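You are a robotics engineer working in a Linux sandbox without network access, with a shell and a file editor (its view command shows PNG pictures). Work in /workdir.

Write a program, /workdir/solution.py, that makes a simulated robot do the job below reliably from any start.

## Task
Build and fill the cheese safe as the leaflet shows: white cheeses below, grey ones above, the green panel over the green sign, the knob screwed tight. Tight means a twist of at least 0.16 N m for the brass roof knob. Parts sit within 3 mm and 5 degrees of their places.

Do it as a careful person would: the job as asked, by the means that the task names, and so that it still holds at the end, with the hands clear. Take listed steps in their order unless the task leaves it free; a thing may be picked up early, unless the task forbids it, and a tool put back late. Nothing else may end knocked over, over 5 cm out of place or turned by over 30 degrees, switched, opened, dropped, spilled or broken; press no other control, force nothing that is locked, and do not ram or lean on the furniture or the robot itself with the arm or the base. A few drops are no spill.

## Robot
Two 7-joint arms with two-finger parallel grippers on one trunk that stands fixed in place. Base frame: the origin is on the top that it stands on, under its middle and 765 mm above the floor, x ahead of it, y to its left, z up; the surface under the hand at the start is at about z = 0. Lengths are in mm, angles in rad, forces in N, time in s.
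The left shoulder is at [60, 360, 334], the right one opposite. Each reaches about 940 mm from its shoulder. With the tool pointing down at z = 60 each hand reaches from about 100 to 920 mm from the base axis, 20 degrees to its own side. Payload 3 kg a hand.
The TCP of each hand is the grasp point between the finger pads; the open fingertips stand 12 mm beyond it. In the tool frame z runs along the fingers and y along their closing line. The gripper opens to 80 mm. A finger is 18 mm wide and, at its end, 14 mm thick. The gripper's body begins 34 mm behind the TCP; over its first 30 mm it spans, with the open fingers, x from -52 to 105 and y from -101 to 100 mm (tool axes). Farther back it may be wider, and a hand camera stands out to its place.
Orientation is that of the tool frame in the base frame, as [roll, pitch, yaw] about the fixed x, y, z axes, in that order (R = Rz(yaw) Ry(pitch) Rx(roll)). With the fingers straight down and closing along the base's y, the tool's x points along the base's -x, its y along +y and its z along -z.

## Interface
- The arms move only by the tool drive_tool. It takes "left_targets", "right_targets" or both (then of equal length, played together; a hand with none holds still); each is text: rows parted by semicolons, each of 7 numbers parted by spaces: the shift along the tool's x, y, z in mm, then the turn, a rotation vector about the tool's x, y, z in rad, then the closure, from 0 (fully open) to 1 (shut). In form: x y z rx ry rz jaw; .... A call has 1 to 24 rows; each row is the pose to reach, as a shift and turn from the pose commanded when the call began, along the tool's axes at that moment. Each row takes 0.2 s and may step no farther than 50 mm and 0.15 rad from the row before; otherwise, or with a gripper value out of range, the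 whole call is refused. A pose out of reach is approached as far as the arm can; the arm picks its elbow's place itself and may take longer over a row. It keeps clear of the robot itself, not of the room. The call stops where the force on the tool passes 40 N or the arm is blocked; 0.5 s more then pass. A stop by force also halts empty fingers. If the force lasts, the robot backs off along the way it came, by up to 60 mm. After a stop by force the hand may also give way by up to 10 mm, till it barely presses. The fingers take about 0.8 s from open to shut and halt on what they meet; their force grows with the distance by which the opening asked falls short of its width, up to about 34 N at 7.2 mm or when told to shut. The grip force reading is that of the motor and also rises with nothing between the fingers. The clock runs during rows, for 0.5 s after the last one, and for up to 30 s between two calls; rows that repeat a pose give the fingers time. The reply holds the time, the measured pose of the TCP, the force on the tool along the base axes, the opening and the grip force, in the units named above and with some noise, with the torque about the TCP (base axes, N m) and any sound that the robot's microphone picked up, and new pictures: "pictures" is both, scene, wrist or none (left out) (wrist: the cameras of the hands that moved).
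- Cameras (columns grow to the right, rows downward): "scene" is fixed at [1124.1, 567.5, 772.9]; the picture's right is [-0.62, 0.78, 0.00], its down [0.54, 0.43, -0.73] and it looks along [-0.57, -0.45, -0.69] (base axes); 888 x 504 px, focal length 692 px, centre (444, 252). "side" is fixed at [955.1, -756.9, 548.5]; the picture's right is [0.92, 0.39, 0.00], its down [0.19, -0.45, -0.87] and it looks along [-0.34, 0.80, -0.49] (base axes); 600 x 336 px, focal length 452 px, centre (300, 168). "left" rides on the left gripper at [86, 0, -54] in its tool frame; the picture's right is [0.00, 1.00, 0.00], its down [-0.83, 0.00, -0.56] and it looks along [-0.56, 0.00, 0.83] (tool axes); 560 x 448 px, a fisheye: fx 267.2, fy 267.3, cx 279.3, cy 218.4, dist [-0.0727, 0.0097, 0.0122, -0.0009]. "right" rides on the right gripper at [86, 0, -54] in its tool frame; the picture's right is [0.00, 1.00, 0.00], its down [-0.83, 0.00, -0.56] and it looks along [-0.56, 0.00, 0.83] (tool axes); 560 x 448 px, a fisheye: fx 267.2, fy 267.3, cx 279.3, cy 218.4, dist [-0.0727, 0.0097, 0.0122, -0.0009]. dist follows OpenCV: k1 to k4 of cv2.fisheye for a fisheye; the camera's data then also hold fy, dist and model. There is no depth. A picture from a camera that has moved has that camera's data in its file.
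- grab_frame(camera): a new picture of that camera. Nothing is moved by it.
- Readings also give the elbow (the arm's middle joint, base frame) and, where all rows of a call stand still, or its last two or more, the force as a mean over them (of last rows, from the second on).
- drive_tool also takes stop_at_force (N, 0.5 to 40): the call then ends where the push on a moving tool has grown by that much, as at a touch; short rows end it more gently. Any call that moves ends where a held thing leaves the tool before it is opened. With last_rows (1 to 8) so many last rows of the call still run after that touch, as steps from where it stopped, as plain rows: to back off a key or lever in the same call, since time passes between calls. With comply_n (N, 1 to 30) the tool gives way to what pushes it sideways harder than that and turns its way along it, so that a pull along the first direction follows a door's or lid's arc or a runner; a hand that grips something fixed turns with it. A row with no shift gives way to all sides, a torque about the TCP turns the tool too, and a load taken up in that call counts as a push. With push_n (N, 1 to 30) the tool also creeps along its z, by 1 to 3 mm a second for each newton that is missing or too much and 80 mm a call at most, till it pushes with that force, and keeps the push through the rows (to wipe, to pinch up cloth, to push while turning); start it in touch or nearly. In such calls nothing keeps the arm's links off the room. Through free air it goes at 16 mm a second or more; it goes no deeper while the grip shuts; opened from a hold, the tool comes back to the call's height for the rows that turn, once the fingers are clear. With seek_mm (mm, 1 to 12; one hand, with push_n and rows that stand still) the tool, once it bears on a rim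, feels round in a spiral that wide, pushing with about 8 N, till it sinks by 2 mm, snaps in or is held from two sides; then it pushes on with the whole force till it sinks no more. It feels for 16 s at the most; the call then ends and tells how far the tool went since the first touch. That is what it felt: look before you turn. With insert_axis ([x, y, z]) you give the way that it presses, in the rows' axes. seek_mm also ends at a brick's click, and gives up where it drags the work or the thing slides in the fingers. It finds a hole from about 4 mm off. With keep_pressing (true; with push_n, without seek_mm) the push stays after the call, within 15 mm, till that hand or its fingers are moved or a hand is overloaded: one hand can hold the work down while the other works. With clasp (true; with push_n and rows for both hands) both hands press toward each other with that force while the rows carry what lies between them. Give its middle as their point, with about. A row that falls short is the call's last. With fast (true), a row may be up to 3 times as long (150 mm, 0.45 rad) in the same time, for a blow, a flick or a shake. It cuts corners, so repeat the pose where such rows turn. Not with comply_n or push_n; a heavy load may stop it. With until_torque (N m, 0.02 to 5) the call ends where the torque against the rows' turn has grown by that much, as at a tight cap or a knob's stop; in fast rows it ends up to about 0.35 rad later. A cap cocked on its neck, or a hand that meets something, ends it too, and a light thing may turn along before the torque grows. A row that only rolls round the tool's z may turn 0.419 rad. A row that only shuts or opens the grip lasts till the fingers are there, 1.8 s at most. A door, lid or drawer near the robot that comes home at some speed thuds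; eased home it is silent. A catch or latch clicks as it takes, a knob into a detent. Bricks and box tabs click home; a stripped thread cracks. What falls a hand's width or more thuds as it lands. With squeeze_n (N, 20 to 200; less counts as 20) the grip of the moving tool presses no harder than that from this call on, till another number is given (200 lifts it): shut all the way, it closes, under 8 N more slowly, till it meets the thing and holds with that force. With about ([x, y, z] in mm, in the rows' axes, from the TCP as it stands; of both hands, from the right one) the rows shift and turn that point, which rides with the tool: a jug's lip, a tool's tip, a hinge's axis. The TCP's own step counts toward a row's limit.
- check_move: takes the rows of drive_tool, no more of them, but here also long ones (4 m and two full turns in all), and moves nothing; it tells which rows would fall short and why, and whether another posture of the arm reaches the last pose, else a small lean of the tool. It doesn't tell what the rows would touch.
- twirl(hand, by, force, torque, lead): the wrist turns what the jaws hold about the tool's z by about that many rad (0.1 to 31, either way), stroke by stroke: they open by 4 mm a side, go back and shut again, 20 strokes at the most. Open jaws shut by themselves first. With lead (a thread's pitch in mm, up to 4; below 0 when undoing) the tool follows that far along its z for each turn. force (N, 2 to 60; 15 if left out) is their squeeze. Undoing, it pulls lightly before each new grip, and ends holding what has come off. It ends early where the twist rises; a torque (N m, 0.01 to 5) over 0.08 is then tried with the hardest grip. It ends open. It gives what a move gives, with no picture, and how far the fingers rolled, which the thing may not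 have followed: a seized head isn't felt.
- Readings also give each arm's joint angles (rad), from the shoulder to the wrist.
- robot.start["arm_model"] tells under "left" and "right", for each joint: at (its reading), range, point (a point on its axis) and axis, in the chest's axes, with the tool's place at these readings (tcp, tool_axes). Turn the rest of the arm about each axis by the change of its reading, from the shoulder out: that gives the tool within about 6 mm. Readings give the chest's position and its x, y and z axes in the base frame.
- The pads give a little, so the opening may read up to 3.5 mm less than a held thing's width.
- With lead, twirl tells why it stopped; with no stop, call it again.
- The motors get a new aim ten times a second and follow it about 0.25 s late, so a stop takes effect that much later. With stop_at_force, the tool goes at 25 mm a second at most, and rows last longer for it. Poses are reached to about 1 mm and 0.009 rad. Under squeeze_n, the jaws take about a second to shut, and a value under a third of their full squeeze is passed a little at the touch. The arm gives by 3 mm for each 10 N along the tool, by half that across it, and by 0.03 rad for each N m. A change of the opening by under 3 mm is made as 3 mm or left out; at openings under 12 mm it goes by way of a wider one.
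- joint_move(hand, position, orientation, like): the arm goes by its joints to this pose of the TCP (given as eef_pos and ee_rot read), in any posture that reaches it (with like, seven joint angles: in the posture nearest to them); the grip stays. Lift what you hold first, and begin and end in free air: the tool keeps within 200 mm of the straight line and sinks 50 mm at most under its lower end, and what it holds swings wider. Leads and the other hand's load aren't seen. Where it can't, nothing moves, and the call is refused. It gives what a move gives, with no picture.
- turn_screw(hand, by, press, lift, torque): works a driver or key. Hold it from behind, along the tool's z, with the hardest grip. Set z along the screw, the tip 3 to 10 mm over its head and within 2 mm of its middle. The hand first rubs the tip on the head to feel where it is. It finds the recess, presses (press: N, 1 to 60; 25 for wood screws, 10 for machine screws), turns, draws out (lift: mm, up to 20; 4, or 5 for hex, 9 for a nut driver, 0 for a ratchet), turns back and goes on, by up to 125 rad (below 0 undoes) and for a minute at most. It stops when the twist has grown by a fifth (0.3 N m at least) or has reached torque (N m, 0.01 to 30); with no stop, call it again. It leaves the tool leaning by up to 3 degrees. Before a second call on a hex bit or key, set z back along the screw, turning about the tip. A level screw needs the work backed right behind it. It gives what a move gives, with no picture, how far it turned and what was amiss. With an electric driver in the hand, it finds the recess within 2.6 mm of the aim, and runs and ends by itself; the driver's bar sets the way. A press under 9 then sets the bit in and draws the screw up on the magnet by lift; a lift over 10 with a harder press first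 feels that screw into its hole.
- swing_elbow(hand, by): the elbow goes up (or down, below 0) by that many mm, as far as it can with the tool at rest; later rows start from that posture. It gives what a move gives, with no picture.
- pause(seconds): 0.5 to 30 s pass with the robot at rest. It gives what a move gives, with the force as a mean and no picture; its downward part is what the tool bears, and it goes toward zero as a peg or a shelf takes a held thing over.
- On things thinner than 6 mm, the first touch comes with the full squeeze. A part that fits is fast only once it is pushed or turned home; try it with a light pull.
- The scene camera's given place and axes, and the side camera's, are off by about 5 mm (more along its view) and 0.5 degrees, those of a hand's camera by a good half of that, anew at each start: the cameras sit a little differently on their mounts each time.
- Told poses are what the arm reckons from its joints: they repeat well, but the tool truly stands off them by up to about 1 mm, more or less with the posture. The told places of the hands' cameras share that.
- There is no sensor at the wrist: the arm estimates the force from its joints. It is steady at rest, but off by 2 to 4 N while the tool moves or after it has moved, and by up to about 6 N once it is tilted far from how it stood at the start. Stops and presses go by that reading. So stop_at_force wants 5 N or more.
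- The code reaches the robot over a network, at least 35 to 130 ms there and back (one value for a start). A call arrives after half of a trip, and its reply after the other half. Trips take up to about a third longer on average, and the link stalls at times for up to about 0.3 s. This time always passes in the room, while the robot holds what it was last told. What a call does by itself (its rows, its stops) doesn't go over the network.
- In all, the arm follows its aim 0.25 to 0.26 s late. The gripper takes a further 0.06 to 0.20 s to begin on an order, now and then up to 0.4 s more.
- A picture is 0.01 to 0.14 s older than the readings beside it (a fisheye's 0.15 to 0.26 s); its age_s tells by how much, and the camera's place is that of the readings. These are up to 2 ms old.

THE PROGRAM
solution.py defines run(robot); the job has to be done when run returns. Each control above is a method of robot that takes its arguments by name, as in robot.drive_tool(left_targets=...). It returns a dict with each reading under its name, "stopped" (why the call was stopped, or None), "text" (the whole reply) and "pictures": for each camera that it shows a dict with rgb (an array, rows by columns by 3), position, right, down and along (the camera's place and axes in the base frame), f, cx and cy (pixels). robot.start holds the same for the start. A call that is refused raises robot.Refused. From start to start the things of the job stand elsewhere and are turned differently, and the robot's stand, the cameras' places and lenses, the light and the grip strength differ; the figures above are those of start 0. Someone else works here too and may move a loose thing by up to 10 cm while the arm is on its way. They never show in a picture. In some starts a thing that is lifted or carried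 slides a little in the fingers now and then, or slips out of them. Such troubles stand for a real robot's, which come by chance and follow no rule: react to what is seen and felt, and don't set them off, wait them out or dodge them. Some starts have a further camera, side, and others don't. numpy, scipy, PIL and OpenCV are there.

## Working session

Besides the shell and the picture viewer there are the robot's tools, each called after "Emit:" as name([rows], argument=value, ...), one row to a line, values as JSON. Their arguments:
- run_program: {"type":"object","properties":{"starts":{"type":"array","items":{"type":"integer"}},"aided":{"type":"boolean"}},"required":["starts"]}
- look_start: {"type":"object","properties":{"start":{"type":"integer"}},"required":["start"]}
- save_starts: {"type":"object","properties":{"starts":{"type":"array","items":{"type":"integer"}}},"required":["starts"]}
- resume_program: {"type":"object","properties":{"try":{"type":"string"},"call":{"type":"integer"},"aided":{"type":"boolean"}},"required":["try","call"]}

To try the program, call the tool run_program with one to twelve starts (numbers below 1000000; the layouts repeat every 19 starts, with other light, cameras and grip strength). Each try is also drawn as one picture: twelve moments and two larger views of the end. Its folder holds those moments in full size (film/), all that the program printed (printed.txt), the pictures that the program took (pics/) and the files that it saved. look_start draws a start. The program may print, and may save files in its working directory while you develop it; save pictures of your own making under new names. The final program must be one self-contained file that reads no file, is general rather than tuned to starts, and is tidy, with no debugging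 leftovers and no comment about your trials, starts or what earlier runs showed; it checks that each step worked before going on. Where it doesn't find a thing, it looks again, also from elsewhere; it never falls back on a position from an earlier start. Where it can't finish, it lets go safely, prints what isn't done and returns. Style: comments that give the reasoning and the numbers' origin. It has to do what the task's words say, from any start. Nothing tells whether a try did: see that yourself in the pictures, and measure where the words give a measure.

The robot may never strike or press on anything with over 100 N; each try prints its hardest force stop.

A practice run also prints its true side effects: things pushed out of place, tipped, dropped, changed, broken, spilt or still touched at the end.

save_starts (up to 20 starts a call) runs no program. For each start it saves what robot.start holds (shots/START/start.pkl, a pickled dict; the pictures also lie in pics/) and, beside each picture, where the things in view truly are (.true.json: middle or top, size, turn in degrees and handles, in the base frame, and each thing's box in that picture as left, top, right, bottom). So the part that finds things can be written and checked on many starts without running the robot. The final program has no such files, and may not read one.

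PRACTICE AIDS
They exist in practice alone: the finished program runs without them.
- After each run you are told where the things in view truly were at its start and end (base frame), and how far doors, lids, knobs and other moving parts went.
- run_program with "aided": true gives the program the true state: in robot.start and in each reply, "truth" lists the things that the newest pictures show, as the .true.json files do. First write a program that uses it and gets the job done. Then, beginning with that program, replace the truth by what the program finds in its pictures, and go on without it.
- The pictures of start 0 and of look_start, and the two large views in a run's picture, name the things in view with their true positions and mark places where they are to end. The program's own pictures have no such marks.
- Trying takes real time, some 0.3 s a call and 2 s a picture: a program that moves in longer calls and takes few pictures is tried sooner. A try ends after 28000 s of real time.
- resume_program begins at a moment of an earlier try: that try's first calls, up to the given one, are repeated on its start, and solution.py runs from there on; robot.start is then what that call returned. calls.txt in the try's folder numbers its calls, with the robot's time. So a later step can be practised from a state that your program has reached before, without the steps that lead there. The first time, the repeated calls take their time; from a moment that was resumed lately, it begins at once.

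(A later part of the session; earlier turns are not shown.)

```bash
cd /workdir; cat src/c_sight.py; cat dev/dims.py; cat dev/mont.py dev/vis.py
```

```text
# ---------------------------------------------------------------- pictures

class View:
    """One picture with its camera's pose and what stood in the way when it was taken."""

    def __init__(self, picture, name, pose):
        self.name, self.told, self.pose = name, pose, pose
        self.focus = np.array([picture["f"], picture.get("fy", picture["f"])])
        self.centre = np.array([picture["cx"], picture["cy"]])
        self.dist = picture["dist"] if picture.get("model") == "fisheye" else None
        self.rgb = np.asarray(picture["rgb"], np.float32)
        # Brightness and two colour differences: wood on wood differs in any of them.
        mix = np.array([[0.3, 0.55, 0.15], [0.6, -0.6, 0.0], [0.2, 0.2, -0.4]], np.float32)
        self.image = cv2.GaussianBlur(self.rgb @ mix.T, (0, 0), 0.6)
        self.blockers = []

    @property
    def eye(self):
        return self.pose[:3, 3]

    def project(self, points):
        """Pixels of base-frame points, and which of them lie in the picture."""
        c = (points - self.eye) @ self.pose[:3, :3]
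        r = np.hypot(c[..., 0], c[..., 1]) + 1e-9
        angle = np.arctan2(r, c[..., 2])
        if self.dist is None:
            out = np.tan(np.minimum(angle, 1.4))
        else:
            out = angle * np.polyval(list(self.dist[::-1]) + [1.0], angle * angle)
        uv = self.centre + self.focus * c[..., :2] * (out / r)[..., None]
        size = np.array(self.rgb.shape[1::-1])
        # The fisheye's picture is a disc that ends a little beyond 1.08 rad.
        return uv, (angle < 1.06) & (uv > 5).all(-1) & (uv < size - 6).all(-1)

    def sample(self, image, uv):
        uv = uv.astype(np.float32)
        flat = uv.reshape(len(uv), -1, 2)
        out = cv2.remap(image, flat, None, cv2.INTER_CUBIC, borderMode=cv2.BORDER_REPLICATE)
        return out.reshape(uv.shape[:-1] + image.shape[2:])

    def clear(self, points, things=(), own=None):
        """Which points no hand and none of the things hides.

        Other things are taken a little too large, so that their outlines are not mistaken
        for the point's edge; the point's own thing too small, so that its skin counts as seen.
        """
        free = np.ones(len(points), bool)
        if not len(points):
            return free
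        middle = points.mean(0)
        spread = np.linalg.norm(points - middle, axis=1).max()
        bodies = [(solids, T, 2.0) for solids, T in self.blockers]
        bodies += [(t.shape.solids, t.pose, -0.25 if t is own else 0.3) for t in things]
        for solids, T, grow in bodies:
            back = inv(T)
            local, eye, mid = carry(back, points), carry(back, self.eye), carry(back, middle)
            line = eye - mid
            for solid in solids:
                share = np.clip((solid.middle - mid) @ line / (line @ line), 0, 1)
                miss = np.linalg.norm(mid + share * line - solid.middle)
                if miss < solid.radius + spread + 3:
                    free &= ~solid.blocks(local, eye, grow)
        return free


class Trace:
    """The edges that a picture shows near those of one thing, point by point."""

    def __init__(self, view, thing, things, reach):
        self.view, self.thing = view, thing
        shape = thing.shape
        local, tangents, weight = shape.edges_from(carry(inv(thing.pose), view.eye))
        points = carry(thing.pose, local)
        uv, keep = view.project(points)
        keep[keep] = view.clear(points[keep], things, thing)
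        step = view.project(points + tangents @ thing.pose[:3, :3].T * 0.5)[0] - uv
        # An edge counts by its length in the picture: 3 px make a full measurement.
        length = np.linalg.norm(step, axis=1) * 2 * shape.gap
        keep &= length > 0.7
        self.local, self.uv = local[keep], uv[keep]
        self.weight = weight[keep] * np.minimum(length[keep] / 3, 1)
        along = unit(step[keep])
        self.normal = along[:, ::-1] * [1, -1]
        if not keep.any():
            return
        self.offsets = np.arange(-reach, reach + 0.1, 0.5)
        wide = np.array([-1, 0, 1]) * np.clip(length[keep] / 3, 0.6, 2.5)[:, None]
        grid = (self.uv[:, None, None] + self.offsets[None, :, None, None] * self.normal[:, None, None]
                + wide[:, None, :, None] * along[:, None, None])
        profile = view.sample(view.image, grid).mean(2)
        slope = np.linalg.norm(profile[:, 2:] - profile[:, :-2], axis=2)
        before, here, after = slope[:, :-2], slope[:, 1:-1], slope[:, 2:]
        peak = (here > before) & (here >= after)
        self.places = self.offsets[2:-2] + 0.25 * (before - after) / np.minimum(
            before - 2 * here + after, -1e-6) * peak
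        # Grain and noise make about 3 grey levels a pixel, true edges 6 and more. The halo
        # beside a sharpened edge is told from it by being much the weaker of the two.
        strongest = cv2.dilate(here, np.ones((1, 11), np.uint8))
        self.strength = peak * here ** 2 / (here ** 2 + 5.0 ** 2) * (here / (strongest + 1e-6)) ** 1.5

    def pull(self, sigma):
        """For each point: the way to its edge in px, the trust in it, and the point itself."""
        points = carry(self.thing.pose, self.local)
        uv = self.view.project(points)[0]
        way = self.places - ((uv - self.uv) * self.normal).sum(1)[:, None]
        like = self.strength * np.exp(-0.5 * (way / sigma) ** 2)
        total = like.sum(1)
        return (like * way).sum(1) / (total + 1e-9), total, points, uv

    def gradient(self, points, uv):
        """Pixels across the edge for each mm that a point moves along the base's axes."""
        moved = self.view.project(points[None] + np.eye(3)[:, None] * 0.1)[0]
        return ((moved - uv) * self.normal).sum(2).T / 0.1


def support(views, thing, things):
    """The share of a thing's visible edges that the pictures confirm, and their amount."""
    found = amount = 0.0
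    for view in views:
        trace = Trace(view, thing, things, 4)
        if len(trace.local):
            found += trace.pull(0.9)[1].clip(0, 1) @ trace.weight
            amount += trace.weight.sum()
    return found / (amount + 3), amount


def fit(views, leeway, things, sigmas=(3, 2, 1.2, 0.8), view_leeway=None, mounts=None):
    """Move things (and cameras) till the things' edges lie on the pictures' edges.

    leeway: {thing: how far it may be off, in mm and rad along its own six axes}.
    view_leeway: the same for each view. mounts: {camera name: its mount's error}, which is
    then fitted too. Every edge point is drawn to the picture's edges within sigma pixels;
    sigma shrinks from round to round, so that a rough pose ends on the nearest true edges.
    """
    names = sorted(mounts or ())
    items = list(leeway) + (list(views) if view_leeway else []) + names
    block = {item: slice(6 * k, 6 * k + 6) for k, item in enumerate(items)}
    free = [leeway[t] for t in leeway]
    free += [view_leeway.get(v, FIXED) for v in views] if view_leeway else []
    stiff = 1 / np.concatenate(free + [MOUNT_LEEWAY] * len(names)) ** 2
    moved = np.zeros(6 * len(items))
    things = list(things) + [t for t in leeway if t not in things]

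    def columns(T, about, points, gradient):
        return np.c_[gradient @ T[:3, :3], np.cross(points - about, gradient) @ T[:3, :3]]

    for sigma in sigmas:
        traces = [Trace(v, t, things, np.ceil(2.5 * sigma + 2)) for v in views for t in leeway]
        traces = [t for t in traces if len(t.local)]
        for _ in range(4):
            normal, right = np.diag(stiff), -stiff * moved
            for trace in traces:
                view, thing = trace.view, trace.thing
                way, total, points, uv = trace.pull(sigma)
                gradient = trace.gradient(points, uv)
                rows = np.zeros((len(way), len(moved)))
                rows[:, block[thing]] = columns(thing.pose, thing.pivot, points, gradient)
                for item in (view, view.name):
                    if item in block:
                        rows[:, block[item]] = -columns(view.pose, view.eye, points, gradient)
                # Neighbouring points err alike, so each counts as less sure than it is.
                weight = trace.weight * total / (total + 0.15) / max(sigma, 1.0) ** 2
                normal += rows.T @ (rows * weight[:, None])
                right += rows.T @ (way * weight)
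            step = np.linalg.solve(normal, right)
            moved += step
            for thing in leeway:
                s = step[block[thing]]
                pivot = thing.shape.pivot
                thing.pose = thing.pose @ shift(*(pivot + s[:3])) @ turn(*s[3:]) @ shift(*-pivot)
            for view in views:
                s = sum((step[block[i]] for i in (view, view.name) if i in block), np.zeros(6))
                view.pose = view.pose @ shift(*s[:3]) @ turn(*s[3:])
    for name in names:
        s = moved[block[name]]
        mounts[name] = mounts[name] @ shift(*s[:3]) @ turn(*s[3:])
    spread = np.sqrt(np.diag(np.linalg.inv(normal)))
    return {item: spread[block[item]] for item in items}


import sys; sys.path.insert(0,'/workdir/dev')
from vis import *
for f in ('a_geometry','b_shapes','c_sight'): exec(open(f'/workdir/src/{f}.py').read())
HAND=[box(-18,18,-101,101,-50,-34),box(-31,31,-101,101,-112,-50)]
def fingers(op):
    return [s for g in (-1,1) for s in (box(-9.5,9.5,*sorted((g*op/2,g*(op/2+15))),-6,12.5),box(-11,11,*sorted((g*(op/2+3),g*(op/2+27))),-34,-6))]
def tool(r,h):
    T=np.eye(4); T[:3,:3]=Rot.from_euler('xyz',r[h+'_ee_rot']).as_matrix(); T[:3,3]=r[h+'_eef_pos']; return T
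def campose(p):
    T=np.eye(4); u,_,vt=np.linalg.svd(np.array([p['right'],p['down'],p['along']]).T); T[:3,:3]=u@vt; T[:3,3]=p['position']; return T
NOM=np.eye(4); NOM[:3,:3]=np.array([[0,1,0],[-np.cos(.598),0,-np.sin(.598)],[-np.sin(.598),0,np.cos(.598)]]).T; NOM[:3,3]=86,0,-54.8
def mkview(s,usetool=False,mount=None):
    h=s['cam']; p=s['pic']; T=campose(p)
    if h in('left','right'):
        Tt=tool(s['read'],h)
        if usetool: T=Tt@NOM
        if mount is not None: T=T@mount[h]
    v=View(p,h,T)
    if h in('left','right'): v.blockers=[(HAND+fingers(s['read'][h+'_opening']),Tt)]; v.tool=Tt
    return v
def overlay(v,fitted,things=None,scale=3,crop=True,pad=12):
    im=cv2.resize(v.rgb[...,::-1].astype(np.uint8),None,fx=scale,fy=scale,interpolation=cv2.INTER_CUBIC); U=[]
    for t in fitted:
        tr=Trace(v,t,list(things or [])+[x for x in fitted if x not in (things or [])],4)
        if not len(tr.local): continue
        w=tr.pull(0.9)[1]; U.append(tr.uv)
        for uv,k in zip(tr.uv,w):
            cv2.circle(im,tuple(np.round(((uv+.5)*scale-.5)*16).astype(int)),18,(0,255,0) if k>.3 else (255,0,255),-1,cv2.LINE_AA,4)
    if crop and U:
        U=np.vstack(U); a=np.maximum(U.min(0)-pad,0).astype(int)*scale; b=(U.max(0)+pad).astype(int)*scale
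        im=im[a[1]:b[1],a[0]:b[0]]
    return im
def fitsize(im,w=560,h=480):
    k=min(w/im.shape[1],h/im.shape[0]); return cv2.resize(im,None,fx=k,fy=k,interpolation=cv2.INTER_AREA if k<1 else cv2.INTER_CUBIC)
def show(T): return '%s yaw %.2f tilt %.2f'%(T[:3,3],np.degrees(yaw_of(T)),np.degrees(tilt_of(T)))
def measure(groups,build,par,freepar,lee,vlee=None,sig=(2.5,1.5,1,.8,.8,.8),parsd=3):
    """groups: list of (views, pose). Joint fit of dims, poses, views."""
    par=dict(par); th=[Thing(build(par),T.copy()) for _,T in groups]
    views=[v for g,_ in groups for v in g]
    n=len(freepar)+6*len(th)+6*len(views); vlee=FIXED if vlee is None else vlee
    stiff=1/np.concatenate([np.full(len(freepar),parsd*1.)]+[lee]*len(th)+[vlee]*len(views))**2; moved=np.zeros(n)
    for sigma in sig:
      for it in range(3):
        sh=build(par); N=np.diag(stiff); b=-stiff*moved
        alt=[]
        for k in freepar:
            for e in (1e-3,-1e-3):
                s2=build({**par,k:par[k]+e})
                if len(s2.points)==len(sh.points): break
            alt.append((s2,e))
        for gi,(t,(g,_)) in enumerate(zip(th,groups)):
            t.shape=sh
            for v in g:
                tr=Trace(v,t,[t],np.ceil(2.5*sigma+2))
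                if not len(tr.local): continue
                way,tot,P,uv=tr.pull(sigma); G=tr.gradient(P,uv)
                eye=carry(inv(t.pose),v.eye); allp=sh.edges_from(eye)[0]
                idx=np.argmin(np.linalg.norm(tr.local[:,None]-allp[None],axis=2),1)
                J=np.zeros((len(way),n))
                for k,(s2,e) in enumerate(alt):
                    a2=s2.edges_from(eye)[0]
                    if len(a2)==len(allp): J[:,k]=(((a2-allp)[idx]/e)@t.pose[:3,:3].T*G).sum(1)
                o=len(freepar)+6*gi; R=t.pose[:3,:3]
                J[:,o:o+6]=np.c_[G@R,np.cross(P-t.pose[:3,3],G)@R]
                o=len(freepar)+6*len(th)+6*views.index(v); R=v.pose[:3,:3]
                J[:,o:o+6]=-np.c_[G@R,np.cross(P-v.eye,G)@R]
                w=tr.weight*tot/(tot+.15)/max(sigma,1)**2
                N+=J.T@(J*w[:,None]); b+=J.T@(way*w)
        s=np.linalg.solve(N,b); moved+=s
        for k,nm in enumerate(freepar): par[nm]+=s[k]
        for k,o in enumerate(th+views):
            d=s[len(freepar)+6*k:][:6]; o.pose=o.pose@shift(*d[:3])@turn(*d[3:])
    sd=np.sqrt(np.diag(np.linalg.inv(N)))
    print(', '.join('%s %.2f(%.2f)'%(k,par[k],sd[i]) for i,k in enumerate(freepar)))
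    for t,(g,_) in zip(th,groups): t.shape=build(par); print('  ',show(t.pose),'support %.2f %d'%support(g,t,[t]))
    return par,th
import sys, cv2, numpy as np
def mont(ims,cols,scale=1,out='/workdir/tmp/m.png',labels=None):
    ims=[cv2.imread(i) if isinstance(i,str) else i for i in ims]
    ims=[cv2.resize(i,None,fx=scale,fy=scale,interpolation=cv2.INTER_CUBIC if scale>=1 else cv2.INTER_AREA) for i in ims]
    H=max(i.shape[0] for i in ims); W=max(i.shape[1] for i in ims)
    rows=(len(ims)+cols-1)//cols
    g=np.zeros((rows*H,cols*W,3),np.uint8)
    for k,i in enumerate(ims):
        if i.ndim==2: i=cv2.cvtColor(i,cv2.COLOR_GRAY2BGR)
        g[k//cols*H:k//cols*H+i.shape[0],k%cols*W:k%cols*W+i.shape[1]]=i
        if labels: cv2.putText(g,str(labels[k]),(k%cols*W+4,k//cols*H+16),0,.55,(0,255,0),2)
    cv2.imwrite(out,g)
if __name__=='__main__':
    import os
    fs=sys.argv[3:]
    mont(fs,int(sys.argv[1]),float(sys.argv[2]),labels=[os.path.basename(f)[:-4] for f in fs])
import numpy as np, cv2, pickle, sys
sys.path.insert(0,'/workdir/dev')
from mont import mont
from scipy.spatial.transform import Rotation as Rot
np.set_printoptions(precision=2, suppress=True, linewidth=170)
def Rz(a): return Rot.from_rotvec([0,0,a]).as_matrix()
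def proj(pic,P):
    P=np.asarray(P,float); d=P-pic['position']
    x,y,z=d@pic['right'],d@pic['down'],d@pic['along']
    if pic.get('model')=='fisheye':
        r=np.hypot(x,y)+1e-9; t=np.arctan2(r,z); k=pic['dist']; t2=t*t
        td=t*(1+t2*(k[0]+t2*(k[1]+t2*(k[2]+t2*k[3]))))
        return np.stack([pic['cx']+pic['f']*td*x/r,pic['cy']+pic['fy']*td*y/r],-1)
    return np.stack([pic['cx']+pic['f']*x/z,pic['cy']+pic['f']*y/z],-1)
def ray(pic,uv):
    uv=np.asarray(uv,float)
    x=(uv[...,0]-pic['cx'])/pic['f']; y=(uv[...,1]-pic['cy'])/pic.get('fy',pic['f'])
    if pic.get('model')=='fisheye':
        td=np.hypot(x,y)+1e-12; t=td.copy(); k=pic['dist']
        for _ in range(12):
            t2=t*t; t=td/(1+t2*(k[0]+t2*(k[1]+t2*(k[2]+t2*k[3]))))
        v=np.stack([np.sin(t)*x/td,np.sin(t)*y/td,np.cos(t)],-1)
    else:
        v=np.stack([x,y,np.ones_like(x)],-1); v/=np.linalg.norm(v,axis=-1,keepdims=True)
    return v@np.array([pic['right'],pic['down'],pic['along']])
def plane(pic,o,ex,ey,w,h,res,grid=0):
    xs=np.arange(-w/2,w/2,res); ys=np.arange(h/2,-h/2,-res)
    P=np.array(o,float)+xs[None,:,None]*np.array(ex)+ys[:,None,None]*np.array(ey)
    uv=proj(pic,P).astype(np.float32)
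    im=cv2.remap(pic['rgb'][...,::-1].copy(),uv[...,0],uv[...,1],cv2.INTER_CUBIC)
    if grid:
        for g in np.arange(-300,301,grid):
            u=int(round((g+w/2)/res)); v=int(round((h/2-g)/res))
            L=10 if g%(grid*2)==0 else 5
            cv2.line(im,(u,0),(u,L),(0,255,0),1); cv2.line(im,(0,v),(L,v),(0,255,0),1)
            for g2 in np.arange(-300,301,grid):
                v2=int(round((h/2-g2)/res))
                if 0<=u<im.shape[1] and 0<=v2<im.shape[0]: cv2.circle(im,(u,v2),1 if (g or g2) else 3,(255,255,0),-1)
    return im
def top(pic,c,yaw,w,h,res,grid=0):
    R=Rz(np.radians(yaw)); return plane(pic,c,R[:,0],R[:,1],w,h,res,grid)
```

View /workdir/start0/pics/000_scene.png

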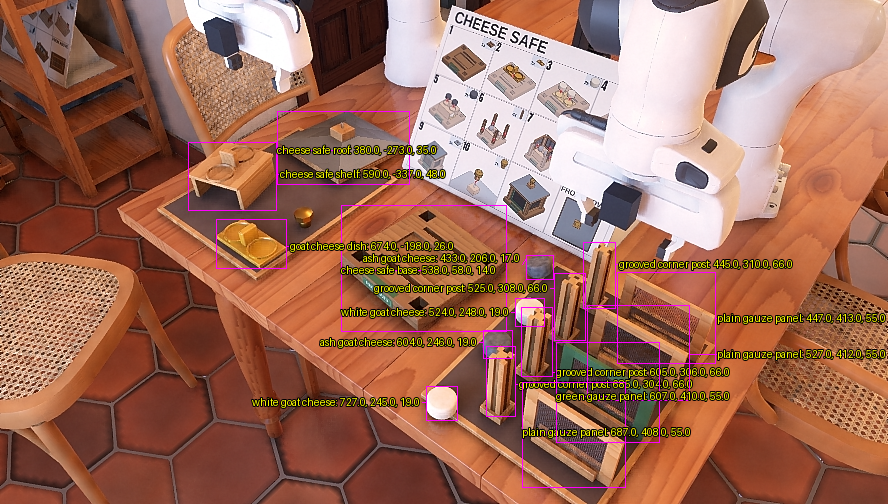

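```bash
cd /workdir; cat dev/xlib.py; cat dev/e3.py; cat dev/e4.py; cat shots/0/pics/000_scene.true.json | head -c 5000; ls runs/00*/
```

```text
import numpy as np, cv2, pickle, time
from scipy.spatial.transform import Rotation as Rot
np.set_printoptions(precision=2, suppress=True, linewidth=170)
def Rz(a): return Rot.from_rotvec([0,0,a]).as_matrix()
def Ry(a): return Rot.from_rotvec([0,a,0]).as_matrix()
def Rx(a): return Rot.from_rotvec([a,0,0]).as_matrix()
D=np.radians
def down(psi=0,pitch=0,roll=0):
    return Rz(psi)@np.diag([-1.,1,-1])@Ry(pitch)@Rx(roll)
CAMP=np.array([86,0,-54.]); CAMA=np.array([-0.5634,0,0.8262])
class X:
    def __init__(s,robot):
        s.r=robot; s.last=robot.start; s.jaw={'left':0.,'right':0.}; s.shots=[]
        for h in s.jaw: s.jaw[h]=0. if s.last[h+'_opening']>78 else 1.
        s.truth={}
    def pose(s,h):
        return np.array(s.last[h+'_eef_pos'],float), Rot.from_euler('xyz',s.last[h+'_ee_rot']).as_matrix()
    def upd(s,r):
        s.last={**s.last,**r}; return r
    def rows(s,h,p,R,step=45,astep=0.14,jaw=None,hold=0):
        p0,R0=s.pose(h)
        d=R0.T@(np.array(p,float)-p0); rv=Rot.from_matrix(R0.T@R).as_rotvec()
        n=int(max(1,np.ceil(np.linalg.norm(d)/step),np.ceil(np.linalg.norm(rv)/astep)))
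        j=s.jaw[h] if jaw is None else jaw
        return [list(d*k/n)+list(rv*k/n)+[j] for k in list(range(1,n+1))+[n]*hold]
    def move(s,h,p,R=None,step=45,astep=0.14,jaw=None,hold=0,**kw):
        if R is None: R=s.pose(h)[1]
        if jaw is not None: s.jaw[h]=jaw
        while True:
            rows=s.rows(h,p,R,step,astep,hold=hold)
            txt='; '.join(' '.join('%.4f'%v for v in r) for r in rows[:24])
            r=s.upd(s.r.drive_tool(**{h+'_targets':txt},**kw))
            if r['stopped']: print('STOPPED',r['stopped'])
            if len(rows)<=24 or r['stopped']: break
        p1,R1=s.pose(h)
        print(h,'t=%.1f'%r['clock'],'err',p1-np.array(p),np.degrees(Rot.from_matrix(R1@R.T).as_rotvec()),'F',r[h+'_wrist_force'],'open',r[h+'_opening'],r[h+'_finger_force'])
        return r
    def grip(s,h,jaw,**kw):
        s.jaw[h]=jaw
        r=s.upd(s.r.drive_tool(**{h+'_targets':'0 0 0 0 0 0 %.4f'%jaw},**kw))
        print(h,'t=%.1f'%r['clock'],'grip',jaw,r[h+'_opening'],r[h+'_finger_force'],'F',r[h+'_wrist_force'])
        return r
    def snap(s,cam,tag=''):
        r=s.r.grab_frame(camera=cam)
        pic=r['pictures'][cam]
        s.shots.append(dict(tag=tag,cam=cam,pic=pic,read={k:v for k,v in {**s.last,**r}.items() if k not in('pictures',)}))
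        return pic
    def look(s,h,pt,dist,R,tag=''):
        p=np.array(pt,float)-R@(CAMP+CAMA*dist)
        s.move(h,p,R,hold=1); return s.snap(h,tag)
    def save(s,name='shots.pkl'):
        pickle.dump(s.shots,open(name,'wb'))
def run(robot):
    x=X(robot)
    x.move('left',[450,450,330],down(0))
    x.move('right',[540,0,150],down(0),hold=2)
    def raw(d,n=1):
        p0,R0=x.pose('right'); dd=R0.T@np.array(d,float)
        r=x.upd(robot.drive_tool(right_targets='; '.join(['%.3f %.3f %.3f 0 0 0 0'%tuple(dd)]*n)))
        p1,R1=x.pose('right'); print('  step',d,'moved',p1-p0,np.degrees(Rot.from_matrix(R1@R0.T).as_rotvec()),'at',p1)
    raw([0,0,0],5)
    for d in [[.3,0,0]]*5+[[-.3,0,0]]*5+[[0,.3,0]]*5+[[0,-.3,0]]*5+[[0,0,-2]]*4+[[0,0,2]]*2+[[0,0,-10]]*2: raw(d)
    raw([0,0,0],10)
    # roof
    x.move('right',[380,-273,150],down(D(-4)))
    x.move('right',[380,-273,100],down(D(-4)),jaw=.35,hold=2); x.snap('right','roofpre')
    x.move('right',[380,-273,58],down(D(-4)),stop_at_force=8); x.snap('right','roofpre')
    x.grip('right',1)
    x.move('right',[380,-273,100],down(D(-4)),step=20,hold=2); x.snap('right','roofheld')
    x.move('right',[480,-273,250],down(D(0)),hold=2)
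    x.move('right',[580,-80,330],down(D(0),0,D(-45)),hold=2); x.snap('right','roofheld')
    print(x.last['text'])
    x.move('left',[600,300,300],down(D(-90),0))
    x.move('left',[600,170,290],down(D(-90),D(-65)),hold=2); x.snap('left','under')
    x.move('left',[600,130,240],down(D(-90),D(-70)),hold=2); x.snap('left','under')
    x.move('right',[580,-80,330],down(D(0),0,D(-70)),hold=2); x.snap('left','under')
    x.move('right',[580,-80,300],down(D(0),0,D(-10)),hold=2); x.snap('left','under')
    x.snap('scene')
    x.move('right',[480,-273,250],down(D(0)))
    x.move('right',[380,-273,100],down(D(-4)))
    x.move('right',[380,-273,56],down(D(-4)),stop_at_force=6)
    x.grip('right',.3)
    x.move('right',[380,-273,150],down(D(-4)))
    # knob
    x.move('right',[590,-180,150],down(0),jaw=0)
    x.move('right',[590,-180,80],down(0),hold=2); x.snap('right','knobpre')
    x.move('right',[590,-180,80],down(D(60)),hold=2); x.snap('right','knobpre')
    x.save()
def run(robot):
    x=X(robot); h='left'
    x.move('right',[500,-300,300],down(0))
    for psi in (-9,-99,81):
        x.look(h,[538,58,28],230,down(D(psi)),'base')
    x.move(h,[540,100,160],down(0),hold=2)
    rng=np.random.default_rng(0)
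    p0,R0=x.pose(h); aim=np.zeros(3)
    def go(pts):
        nonlocal aim
        txt='; '.join('%.3f %.3f %.3f 0 0 0 0'%tuple(R0.T@(np.array(p)-aim)) for p in pts)
        x.upd(robot.drive_tool(left_targets=txt)); aim=np.array(pts[-1],float)
        p1,R1=x.pose(h); return np.r_[p1-p0-aim,np.degrees(Rot.from_matrix(R1@R0.T).as_rotvec())]
    pats={'direct':lambda t:[t],
      'diag3':lambda t:[t+[3,3,3],t+[3,3,3],t],
      'diag6slow':lambda t:[t+np.array([6,6,6.])*k for k in (1,1,.6,.3,.15,0)],
      'up15':lambda t:[t+[0,0,15],t+[0,0,15],t+[0,0,7],t],
      'spiral':lambda t:[t+4*.72**k*np.array([np.cos(2.1*k),np.sin(2.1*k),0.5*(-1)**k]) for k in range(8)]+[t]}
    for nm,f in pats.items():
        E=np.array([go(f(np.r_[rng.uniform(-1,1,2),0])) for k in range(8)])
        print('PAT',nm,'mean',E.mean(0),'sd',E.std(0))
    # cheese
    x.move(h,[433,206,200],down(0))
    x.move(h,[524,248,200],down(D(89)),jaw=.25)
    x.move(h,[524,248-30,130],down(D(89),D(-15)),hold=1); x.snap(h,'cheesepre')
    x.move(h,[524,248,24],down(D(89),D(-15)),stop_at_force=8); x.snap(h,'cheesepre')
    x.grip(h,1,squeeze_n=20)
    x.move(h,[524,248-30,130],down(D(89),D(-15)),hold=1); x.snap(h,'cheeseheld')
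    x.move(h,[524,248,22],down(D(89),D(-15)),stop_at_force=6)
    x.grip(h,.25,squeeze_n=200)
    x.move(h,[524,248-30,130],down(D(89),D(-15)))
    x.move(h,[524,248-30,200],down(D(89),0))
    # post
    x.move(h,[605,306,200],down(D(-1)),jaw=.45)
    x.move(h,[605,306,160],down(D(-1)),hold=1); x.snap(h,'postpre')
    x.move(h,[605,306,116],down(D(-1)),step=15,hold=1); x.snap(h,'postpre')
    x.grip(h,1); x.snap(h,'postgrip')
    x.move(h,[605,306,250],down(D(-1)),step=20,hold=1); x.snap(h,'postheld')
    B=np.array([537.7,57.4,28]); s=B+Rz(D(80.9))@[70,-70,0]
    x.move(h,s+[0,0,220],down(D(-9.1)))
    x.move(h,s+[0,0,108+15],down(D(-9.1)),hold=1); x.snap(h,'postover')
    x.move(h,s+[0,0,108+2],down(D(-9.1)),step=5,hold=1); x.snap(h,'postover')
    x.look('right',s+[0,0,40],290,down(D(70),D(-25)),'obs')
    x.move(h,s+[0,0,108-22],down(D(-9.1)),step=3,stop_at_force=6); x.snap(h,'postin'); x.snap('right','obs')
    x.move(h,x.pose(h)[0],down(D(-9.1)),hold=7,push_n=10,seek_mm=3); print(x.last['text'][:300]); x.snap(h,'postin')
    x.grip(h,.45)
    x.move(h,s+[0,0,170],down(D(-9.1)),hold=1); x.snap(h,'postdone')
    x.move('right',[500,-300,300],down(0))
    # panel
    x.move(h,[607,410,230],down(D(-91)),jaw=.6)
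    x.move(h,[607,410,150],down(D(-91)),hold=1); x.snap(h,'panelpre')
    x.move(h,[607,410,100],down(D(-91)),step=15,hold=1); x.snap(h,'panelpre')
    x.grip(h,1)
    x.move(h,[607,410,260],down(D(-91)),step=20,hold=1); x.snap(h,'panelheld')
    s=B+Rz(D(80.9))@[0,-70,0]
    x.move(h,s+[0,0,220],down(D(-99.1)),hold=1)
    x.move(h,s+[0,0,94+92+5],down(D(-99.1)),hold=1);x.snap(h,'panelover')
    x.move(h,s+[0,0,220],down(D(80.9)),hold=1)
    x.move(h,s+[0,0,94+92+5],down(D(80.9)),hold=1);x.snap(h,'panelover')
    x.move('right',[583.8,-163.3,100],down(0),jaw=.3,hold=1); x.snap('right','knobpre')
    x.move('right',[583.8,-163.3,30],down(0),step=15,hold=1); x.snap('right','knobpre')
    x.grip('right',1)
    x.move('right',[583.8,-163.3,130],down(0),hold=1); x.snap('right','knobheld')
    x.move(h,[600,200,300],down(D(-90),0))
    x.move('right',[600,-40,330],down(D(0),0,D(-30)),hold=1)
    x.move(h,[600,130,300],down(D(-90),D(-50)),hold=1); x.snap(h,'knobunder'); x.snap('right','panel')
    x.save()
{"time_s": 0.0, "things": [{"name": "cheese safe base", "centre": [538.0, 58.0, 14.0], "size": [186.0, 186.0, 28.0], "yaw": 81.0, "tilt": 0, "foot_top_z": [0.0, 28.0], "box": [341, 205, 506, 331]}, {"name": "goat cheese dish", "centre": [674.0, -198.0, 26.0], "size": [112.0, 56.0, 36.0], "yaw": 89.0, "tilt": 0, "foot_top_z": [8.0, 44.0], "box": [216, 219, 286, 268]}, {"name": "cheese safe shelf", "centre": [590.0, -337.0, 48.0], "size": [110.0, 102.0, 79.0], "yaw": 15.0, "tilt": 0, "foot_top_z": [8.0, 87.0], "box": [188, 142, 276, 210]}, {"name": "white goat cheese", "centre": [727.0, 245.0, 19.0], "size": [40.0, 40.0, 22.0], "yaw": -154.0, "tilt": 0, "foot_top_z": [8.0, 30.0], "box": [426, 386, 457, 420]}, {"name": "white goat cheese", "centre": [524.0, 248.0, 19.0], "size":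 [40.0, 40.0, 22.0], "yaw": 89.0, "tilt": 0, "foot_top_z": [8.0, 30.0], "box": [515, 298, 544, 326]}, {"name": "ash goat cheese", "centre": [604.0, 246.0, 19.0], "size": [40.0, 40.0, 22.0], "yaw": 89.0, "tilt": 0, "foot_top_z": [8.0, 30.0], "box": [483, 330, 512, 358]}, {"name": "ash goat cheese", "centre": [433.0, 206.0, 17.0], "size": [40.0, 40.0, 22.0], "yaw": -44.0, "tilt": 21, "foot_top_z": [-4.0, 37.0], "box": [526, 255, 553, 279]}, {"name": "grooved corner post", "centre": [685.0, 304.0, 66.0], "size": [22.0, 22.0, 115.0], "yaw": 89.0, "tilt": 0, "foot_top_z": [8.0, 123.0], "box": [486, 346, 515, 416]}, {"name": "grooved corner post", "centre": [605.0, 306.0, 66.0], "size": [22.0, 22.0, 115.0], "yaw": 89.0, "tilt": 0, "foot_top_z": [8.0, 123.0], "box": [521, 307, 552, 376]}, {"name": "grooved corner post", "centre": [525.0, 308.0, 66.0], "size": [22.0, 22.0, 115.0], "yaw": 89.0, "tilt": 0, "foot_top_z": [8.0, 123.0], "box": [554, 273, 585, 340]}, {"name": "grooved corner post", "centre": [445.0, 310.0, 66.0], "size": [22.0, 22.0, 115.0], "yaw": 89.0, "tilt": 0, "foot_top_z": [8.0, 123.0], "box": [583, 242, 615, 308]}, {"name": "plain gauze panel", "centre": [447.0, 413.0, 55.0], "size": [127.0, 6.0, 94.0], "yaw": 89.0, "tilt": 0, "foot_top_z": [8.0, 102.0], "box": [617, 272, 715, 363]}, {"name": "plain gauze panel", "centre": [527.0, 412.0, 55.0], "size": [127.0, 6.0, 94.0], "yaw": 89.0, "tilt": 0, "foot_top_z": [8.0, 102.0], "box": [587, 305, 689, 400]}, {"name": "plain gauze panel", "centre": [687.0, 408.0, 55.0], "size": [127.0, 6.0, 94.0], "yaw": 89.0, "tilt": 0, "foot_top_z": [8.0, 102.0], "box": [522, 382, 625, 487]}, {"name": "green gauze panel", "centre": [607.0, 410.0, 55.0], "size": [127.0, 6.0, 94.0], "yaw": 89.0, "tilt": 0, "foot_top_z": [8.0, 102.0],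 "box": [556, 342, 659, 442]}, {"name": "cheese safe roof", "centre": [380.0, -273.0, 35.0], "size": [178.0, 178.0, 55.0], "yaw": -4.0, "tilt": 5, "foot_top_z": [0.0, 70.0], "box": [277, 111, 409, 184]}]}runs/002_start0/:
calls.txt
film
film.png
pics
printed.txt
shots.pkl
solution.py

runs/003_start0/:
calls.txt
film
film.png
pics
printed.txt
shots.pkl
solution.py

runs/004_start0/:
calls.txt
film
film.png
pics
printed.txt
shots.pkl
solution.py

runs/005_start0/:
calls.txt
film
film.png
pics
printed.txt
solution.py
```

```bash
cd /workdir; python -c "
import pickle
for r in ('002','003','004'):
    S=pickle.load(open(f'runs/{r}_start0/shots.pkl','rb'))
    print(r,[(i,s['tag'],s['cam']) for i,s in enumerate(S)])
"; ls runs/002_start0/pics | head -50; python dev/mont.py 3 1 $(ls runs/002_start0/pics/*.png | grep -v scene | grep -v side | head -12); cat runs/005_start0/calls.txt | head -20; tail -c 1500 runs/004_start0/printed.txt
```

```text
002 [(0, 'leaflet', 'right'), (1, 'base', 'right'), (2, 'base', 'right'), (3, 'base', 'right'), (4, 'base', 'right'), (5, 'base', 'right'), (6, 'base', 'right'), (7, 'dish', 'right'), (8, 'dish', 'right'), (9, 'shelf', 'right'), (10, 'shelf', 'right'), (11, 'roof', 'right'), (12, 'roof', 'right'), (13, 'knob', 'right'), (14, 'knob', 'right'), (15, '', 'scene'), (16, '', 'side'), (17, 'post', 'left'), (18, 'post', 'left'), (19, 'post', 'left'), (20, 'panel', 'left'), (21, 'post', 'left')]
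003 [(0, 'dish', 'right'), (1, 'dish', 'right'), (2, 'knob', 'right'), (3, 'knob', 'right'), (4, 'shelf', 'right'), (5, 'shelf', 'right'), (6, 'roof', 'right'), (7, 'roof', 'right'), (8, 'hand', 'left'), (9, 'hand', 'left'), (10, '', 'scene'), (11, 'hand', 'left'), (12, 'hand', 'left'), (13, 'shut', 'right'), (14, 'hand', 'left'), (15, 'post', 'left'), (16, 'post', 'left'), (17, 'panel', 'left'), (18, 'cheese', 'left')]
004 [(0, 'roofpre', 'right'), (1, 'roofpre', 'right'), (2, 'roofheld', 'right'), (3, 'roofheld', 'right'), (4, 'under', 'left'), (5, 'under', 'left'), (6, 'under', 'left'), (7, 'under', 'left'), (8, '', 'scene'), (9, 'knobpre', 'right'), (10, 'knobpre', 'right')]
000_left.json
000_left.png
000_right.json
000_right.png
000_scene.json
000_scene.png
000_side.json
000_side.png
001_right.json
001_right.png
007_right.json
007_right.png
011_right.json
011_right.png
013_right.json
013_right.png
016_right.json
016_right.png
018_right.json
018_right.png
021_right.json
021_right.png
023_right.json
023_right.png
027_right.json
027_right.png
029_right.json
029_right.png
033_right.json
033_right.png
035_right.json
035_right.png
039_right.json
039_right.png
042_right.json
042_right.png
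045_right.json
045_right.png
048_right.json
048_right.png
051_scene.json
051_scene.png
052_side.json
052_side.png
054_left.json
054_left.png
057_left.json
057_left.png
060_left.json
060_left.png
1 1.6 s drive_tool
2 3.9 s drive_tool
3 4.0 s grab_frame
4 7.2 s drive_tool
5 7.3 s grab_frame
6 12.6 s drive_tool
7 12.7 s grab_frame
8 13.8 s drive_tool
9 14.6 s drive_tool
10 15.3 s drive_tool
11 16.1 s drive_tool
12 16.9 s drive_tool
13 17.7 s drive_tool
14 18.4 s drive_tool
15 19.2 s drive_tool
16 20.1 s drive_tool
17 21.2 s drive_tool
18 22.4 s drive_tool
19 23.6 s drive_tool
20 24.8 s drive_tool
, 2.129, 0.983, 0.937, -0.278]
right_elbow: [152.9, -328.2, 644.9]
right joints allow a turn about the tool's z of: [2.269, -3.316]
chest position: [0.1, -0.0, 334.1]
chest axes: [[1.0, 0.0, 0.0], [0.0, 1.0, 0.0], [0.0, 0.0, 1.0]]
left t=45.9 err [ 1.2  0.6 -0.4] [0.11 0.26 0.18] F [-0.4, 1.8, -1.9] open 80.1 0.0
left t=48.6 err [-1.  0.  1.] [-0.03 -0.43  0.12] F [3.7, -1.1, -4.1] open 80.1 0.1
left t=50.1 err [ 0.3 -0.4 -0.2] [-0.07 -0.13 -0.03] F [3.9, -2.3, -3.5] open 80.1 0.0
right t=51.9 err [ 0.1  0.1 -0.1] [-0.29  0.11 -0.09] F [2.1, 0.2, -3.7] open 33.6 34.4
right t=54.6 err [ 0.2 -0.2 -0.4] [ 0.4  -0.11  0.32] F [1.0, -1.6, -1.5] open 33.6 34.3
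right t=57.1 err [-0.8  0.6  1.5] [-0.15  0.17 -0.49] F [-0.1, -1.2, 0.2] open 33.6 34.0
right t=58.8 err [-0.1  0.  -0.4] [-0.01  0.17  0.01] F [-0.3, -1.8, -0.8] open 33.6 33.4
STOPPED stopped in row 1 (right hand): the force on the tool changed by as much as was asked; the commanded pose now lies on the row's line, as far along as the tool got
right t=61.4 err [-0.1  0.   2.5] [-0.11 -0.22  0.01] F [-0.9, -1.1, -1.9] open 33.3 34.1
right t=63.3 grip 0.3 56.3 0.0 F [-0.1, -1.1, -0.2]
right t=64.4 err [-0.5 -0.1  0.4] [-0.03  0.12  0.01] F [0.0, -1.5, 0.0] open 56.3 0.1
right t=66.4 err [ 0.8  0.5 -0.4] [0.21 0.11 0.21] F [0.9, -1.3, 1.0] open 80.1 0.1
right t=67.8 err [-0.1 -0.3  0. ] [-0.21 -0.11  0.09] F [1.3, -0.9, 0.3] open 80.1 0.1
right t=70.4 err [ 0.2 -0.3  0.3] [-0.14 -0.02 -0.21] F [-0.2, -0.5, 0.2] open 80.1 0.0
```

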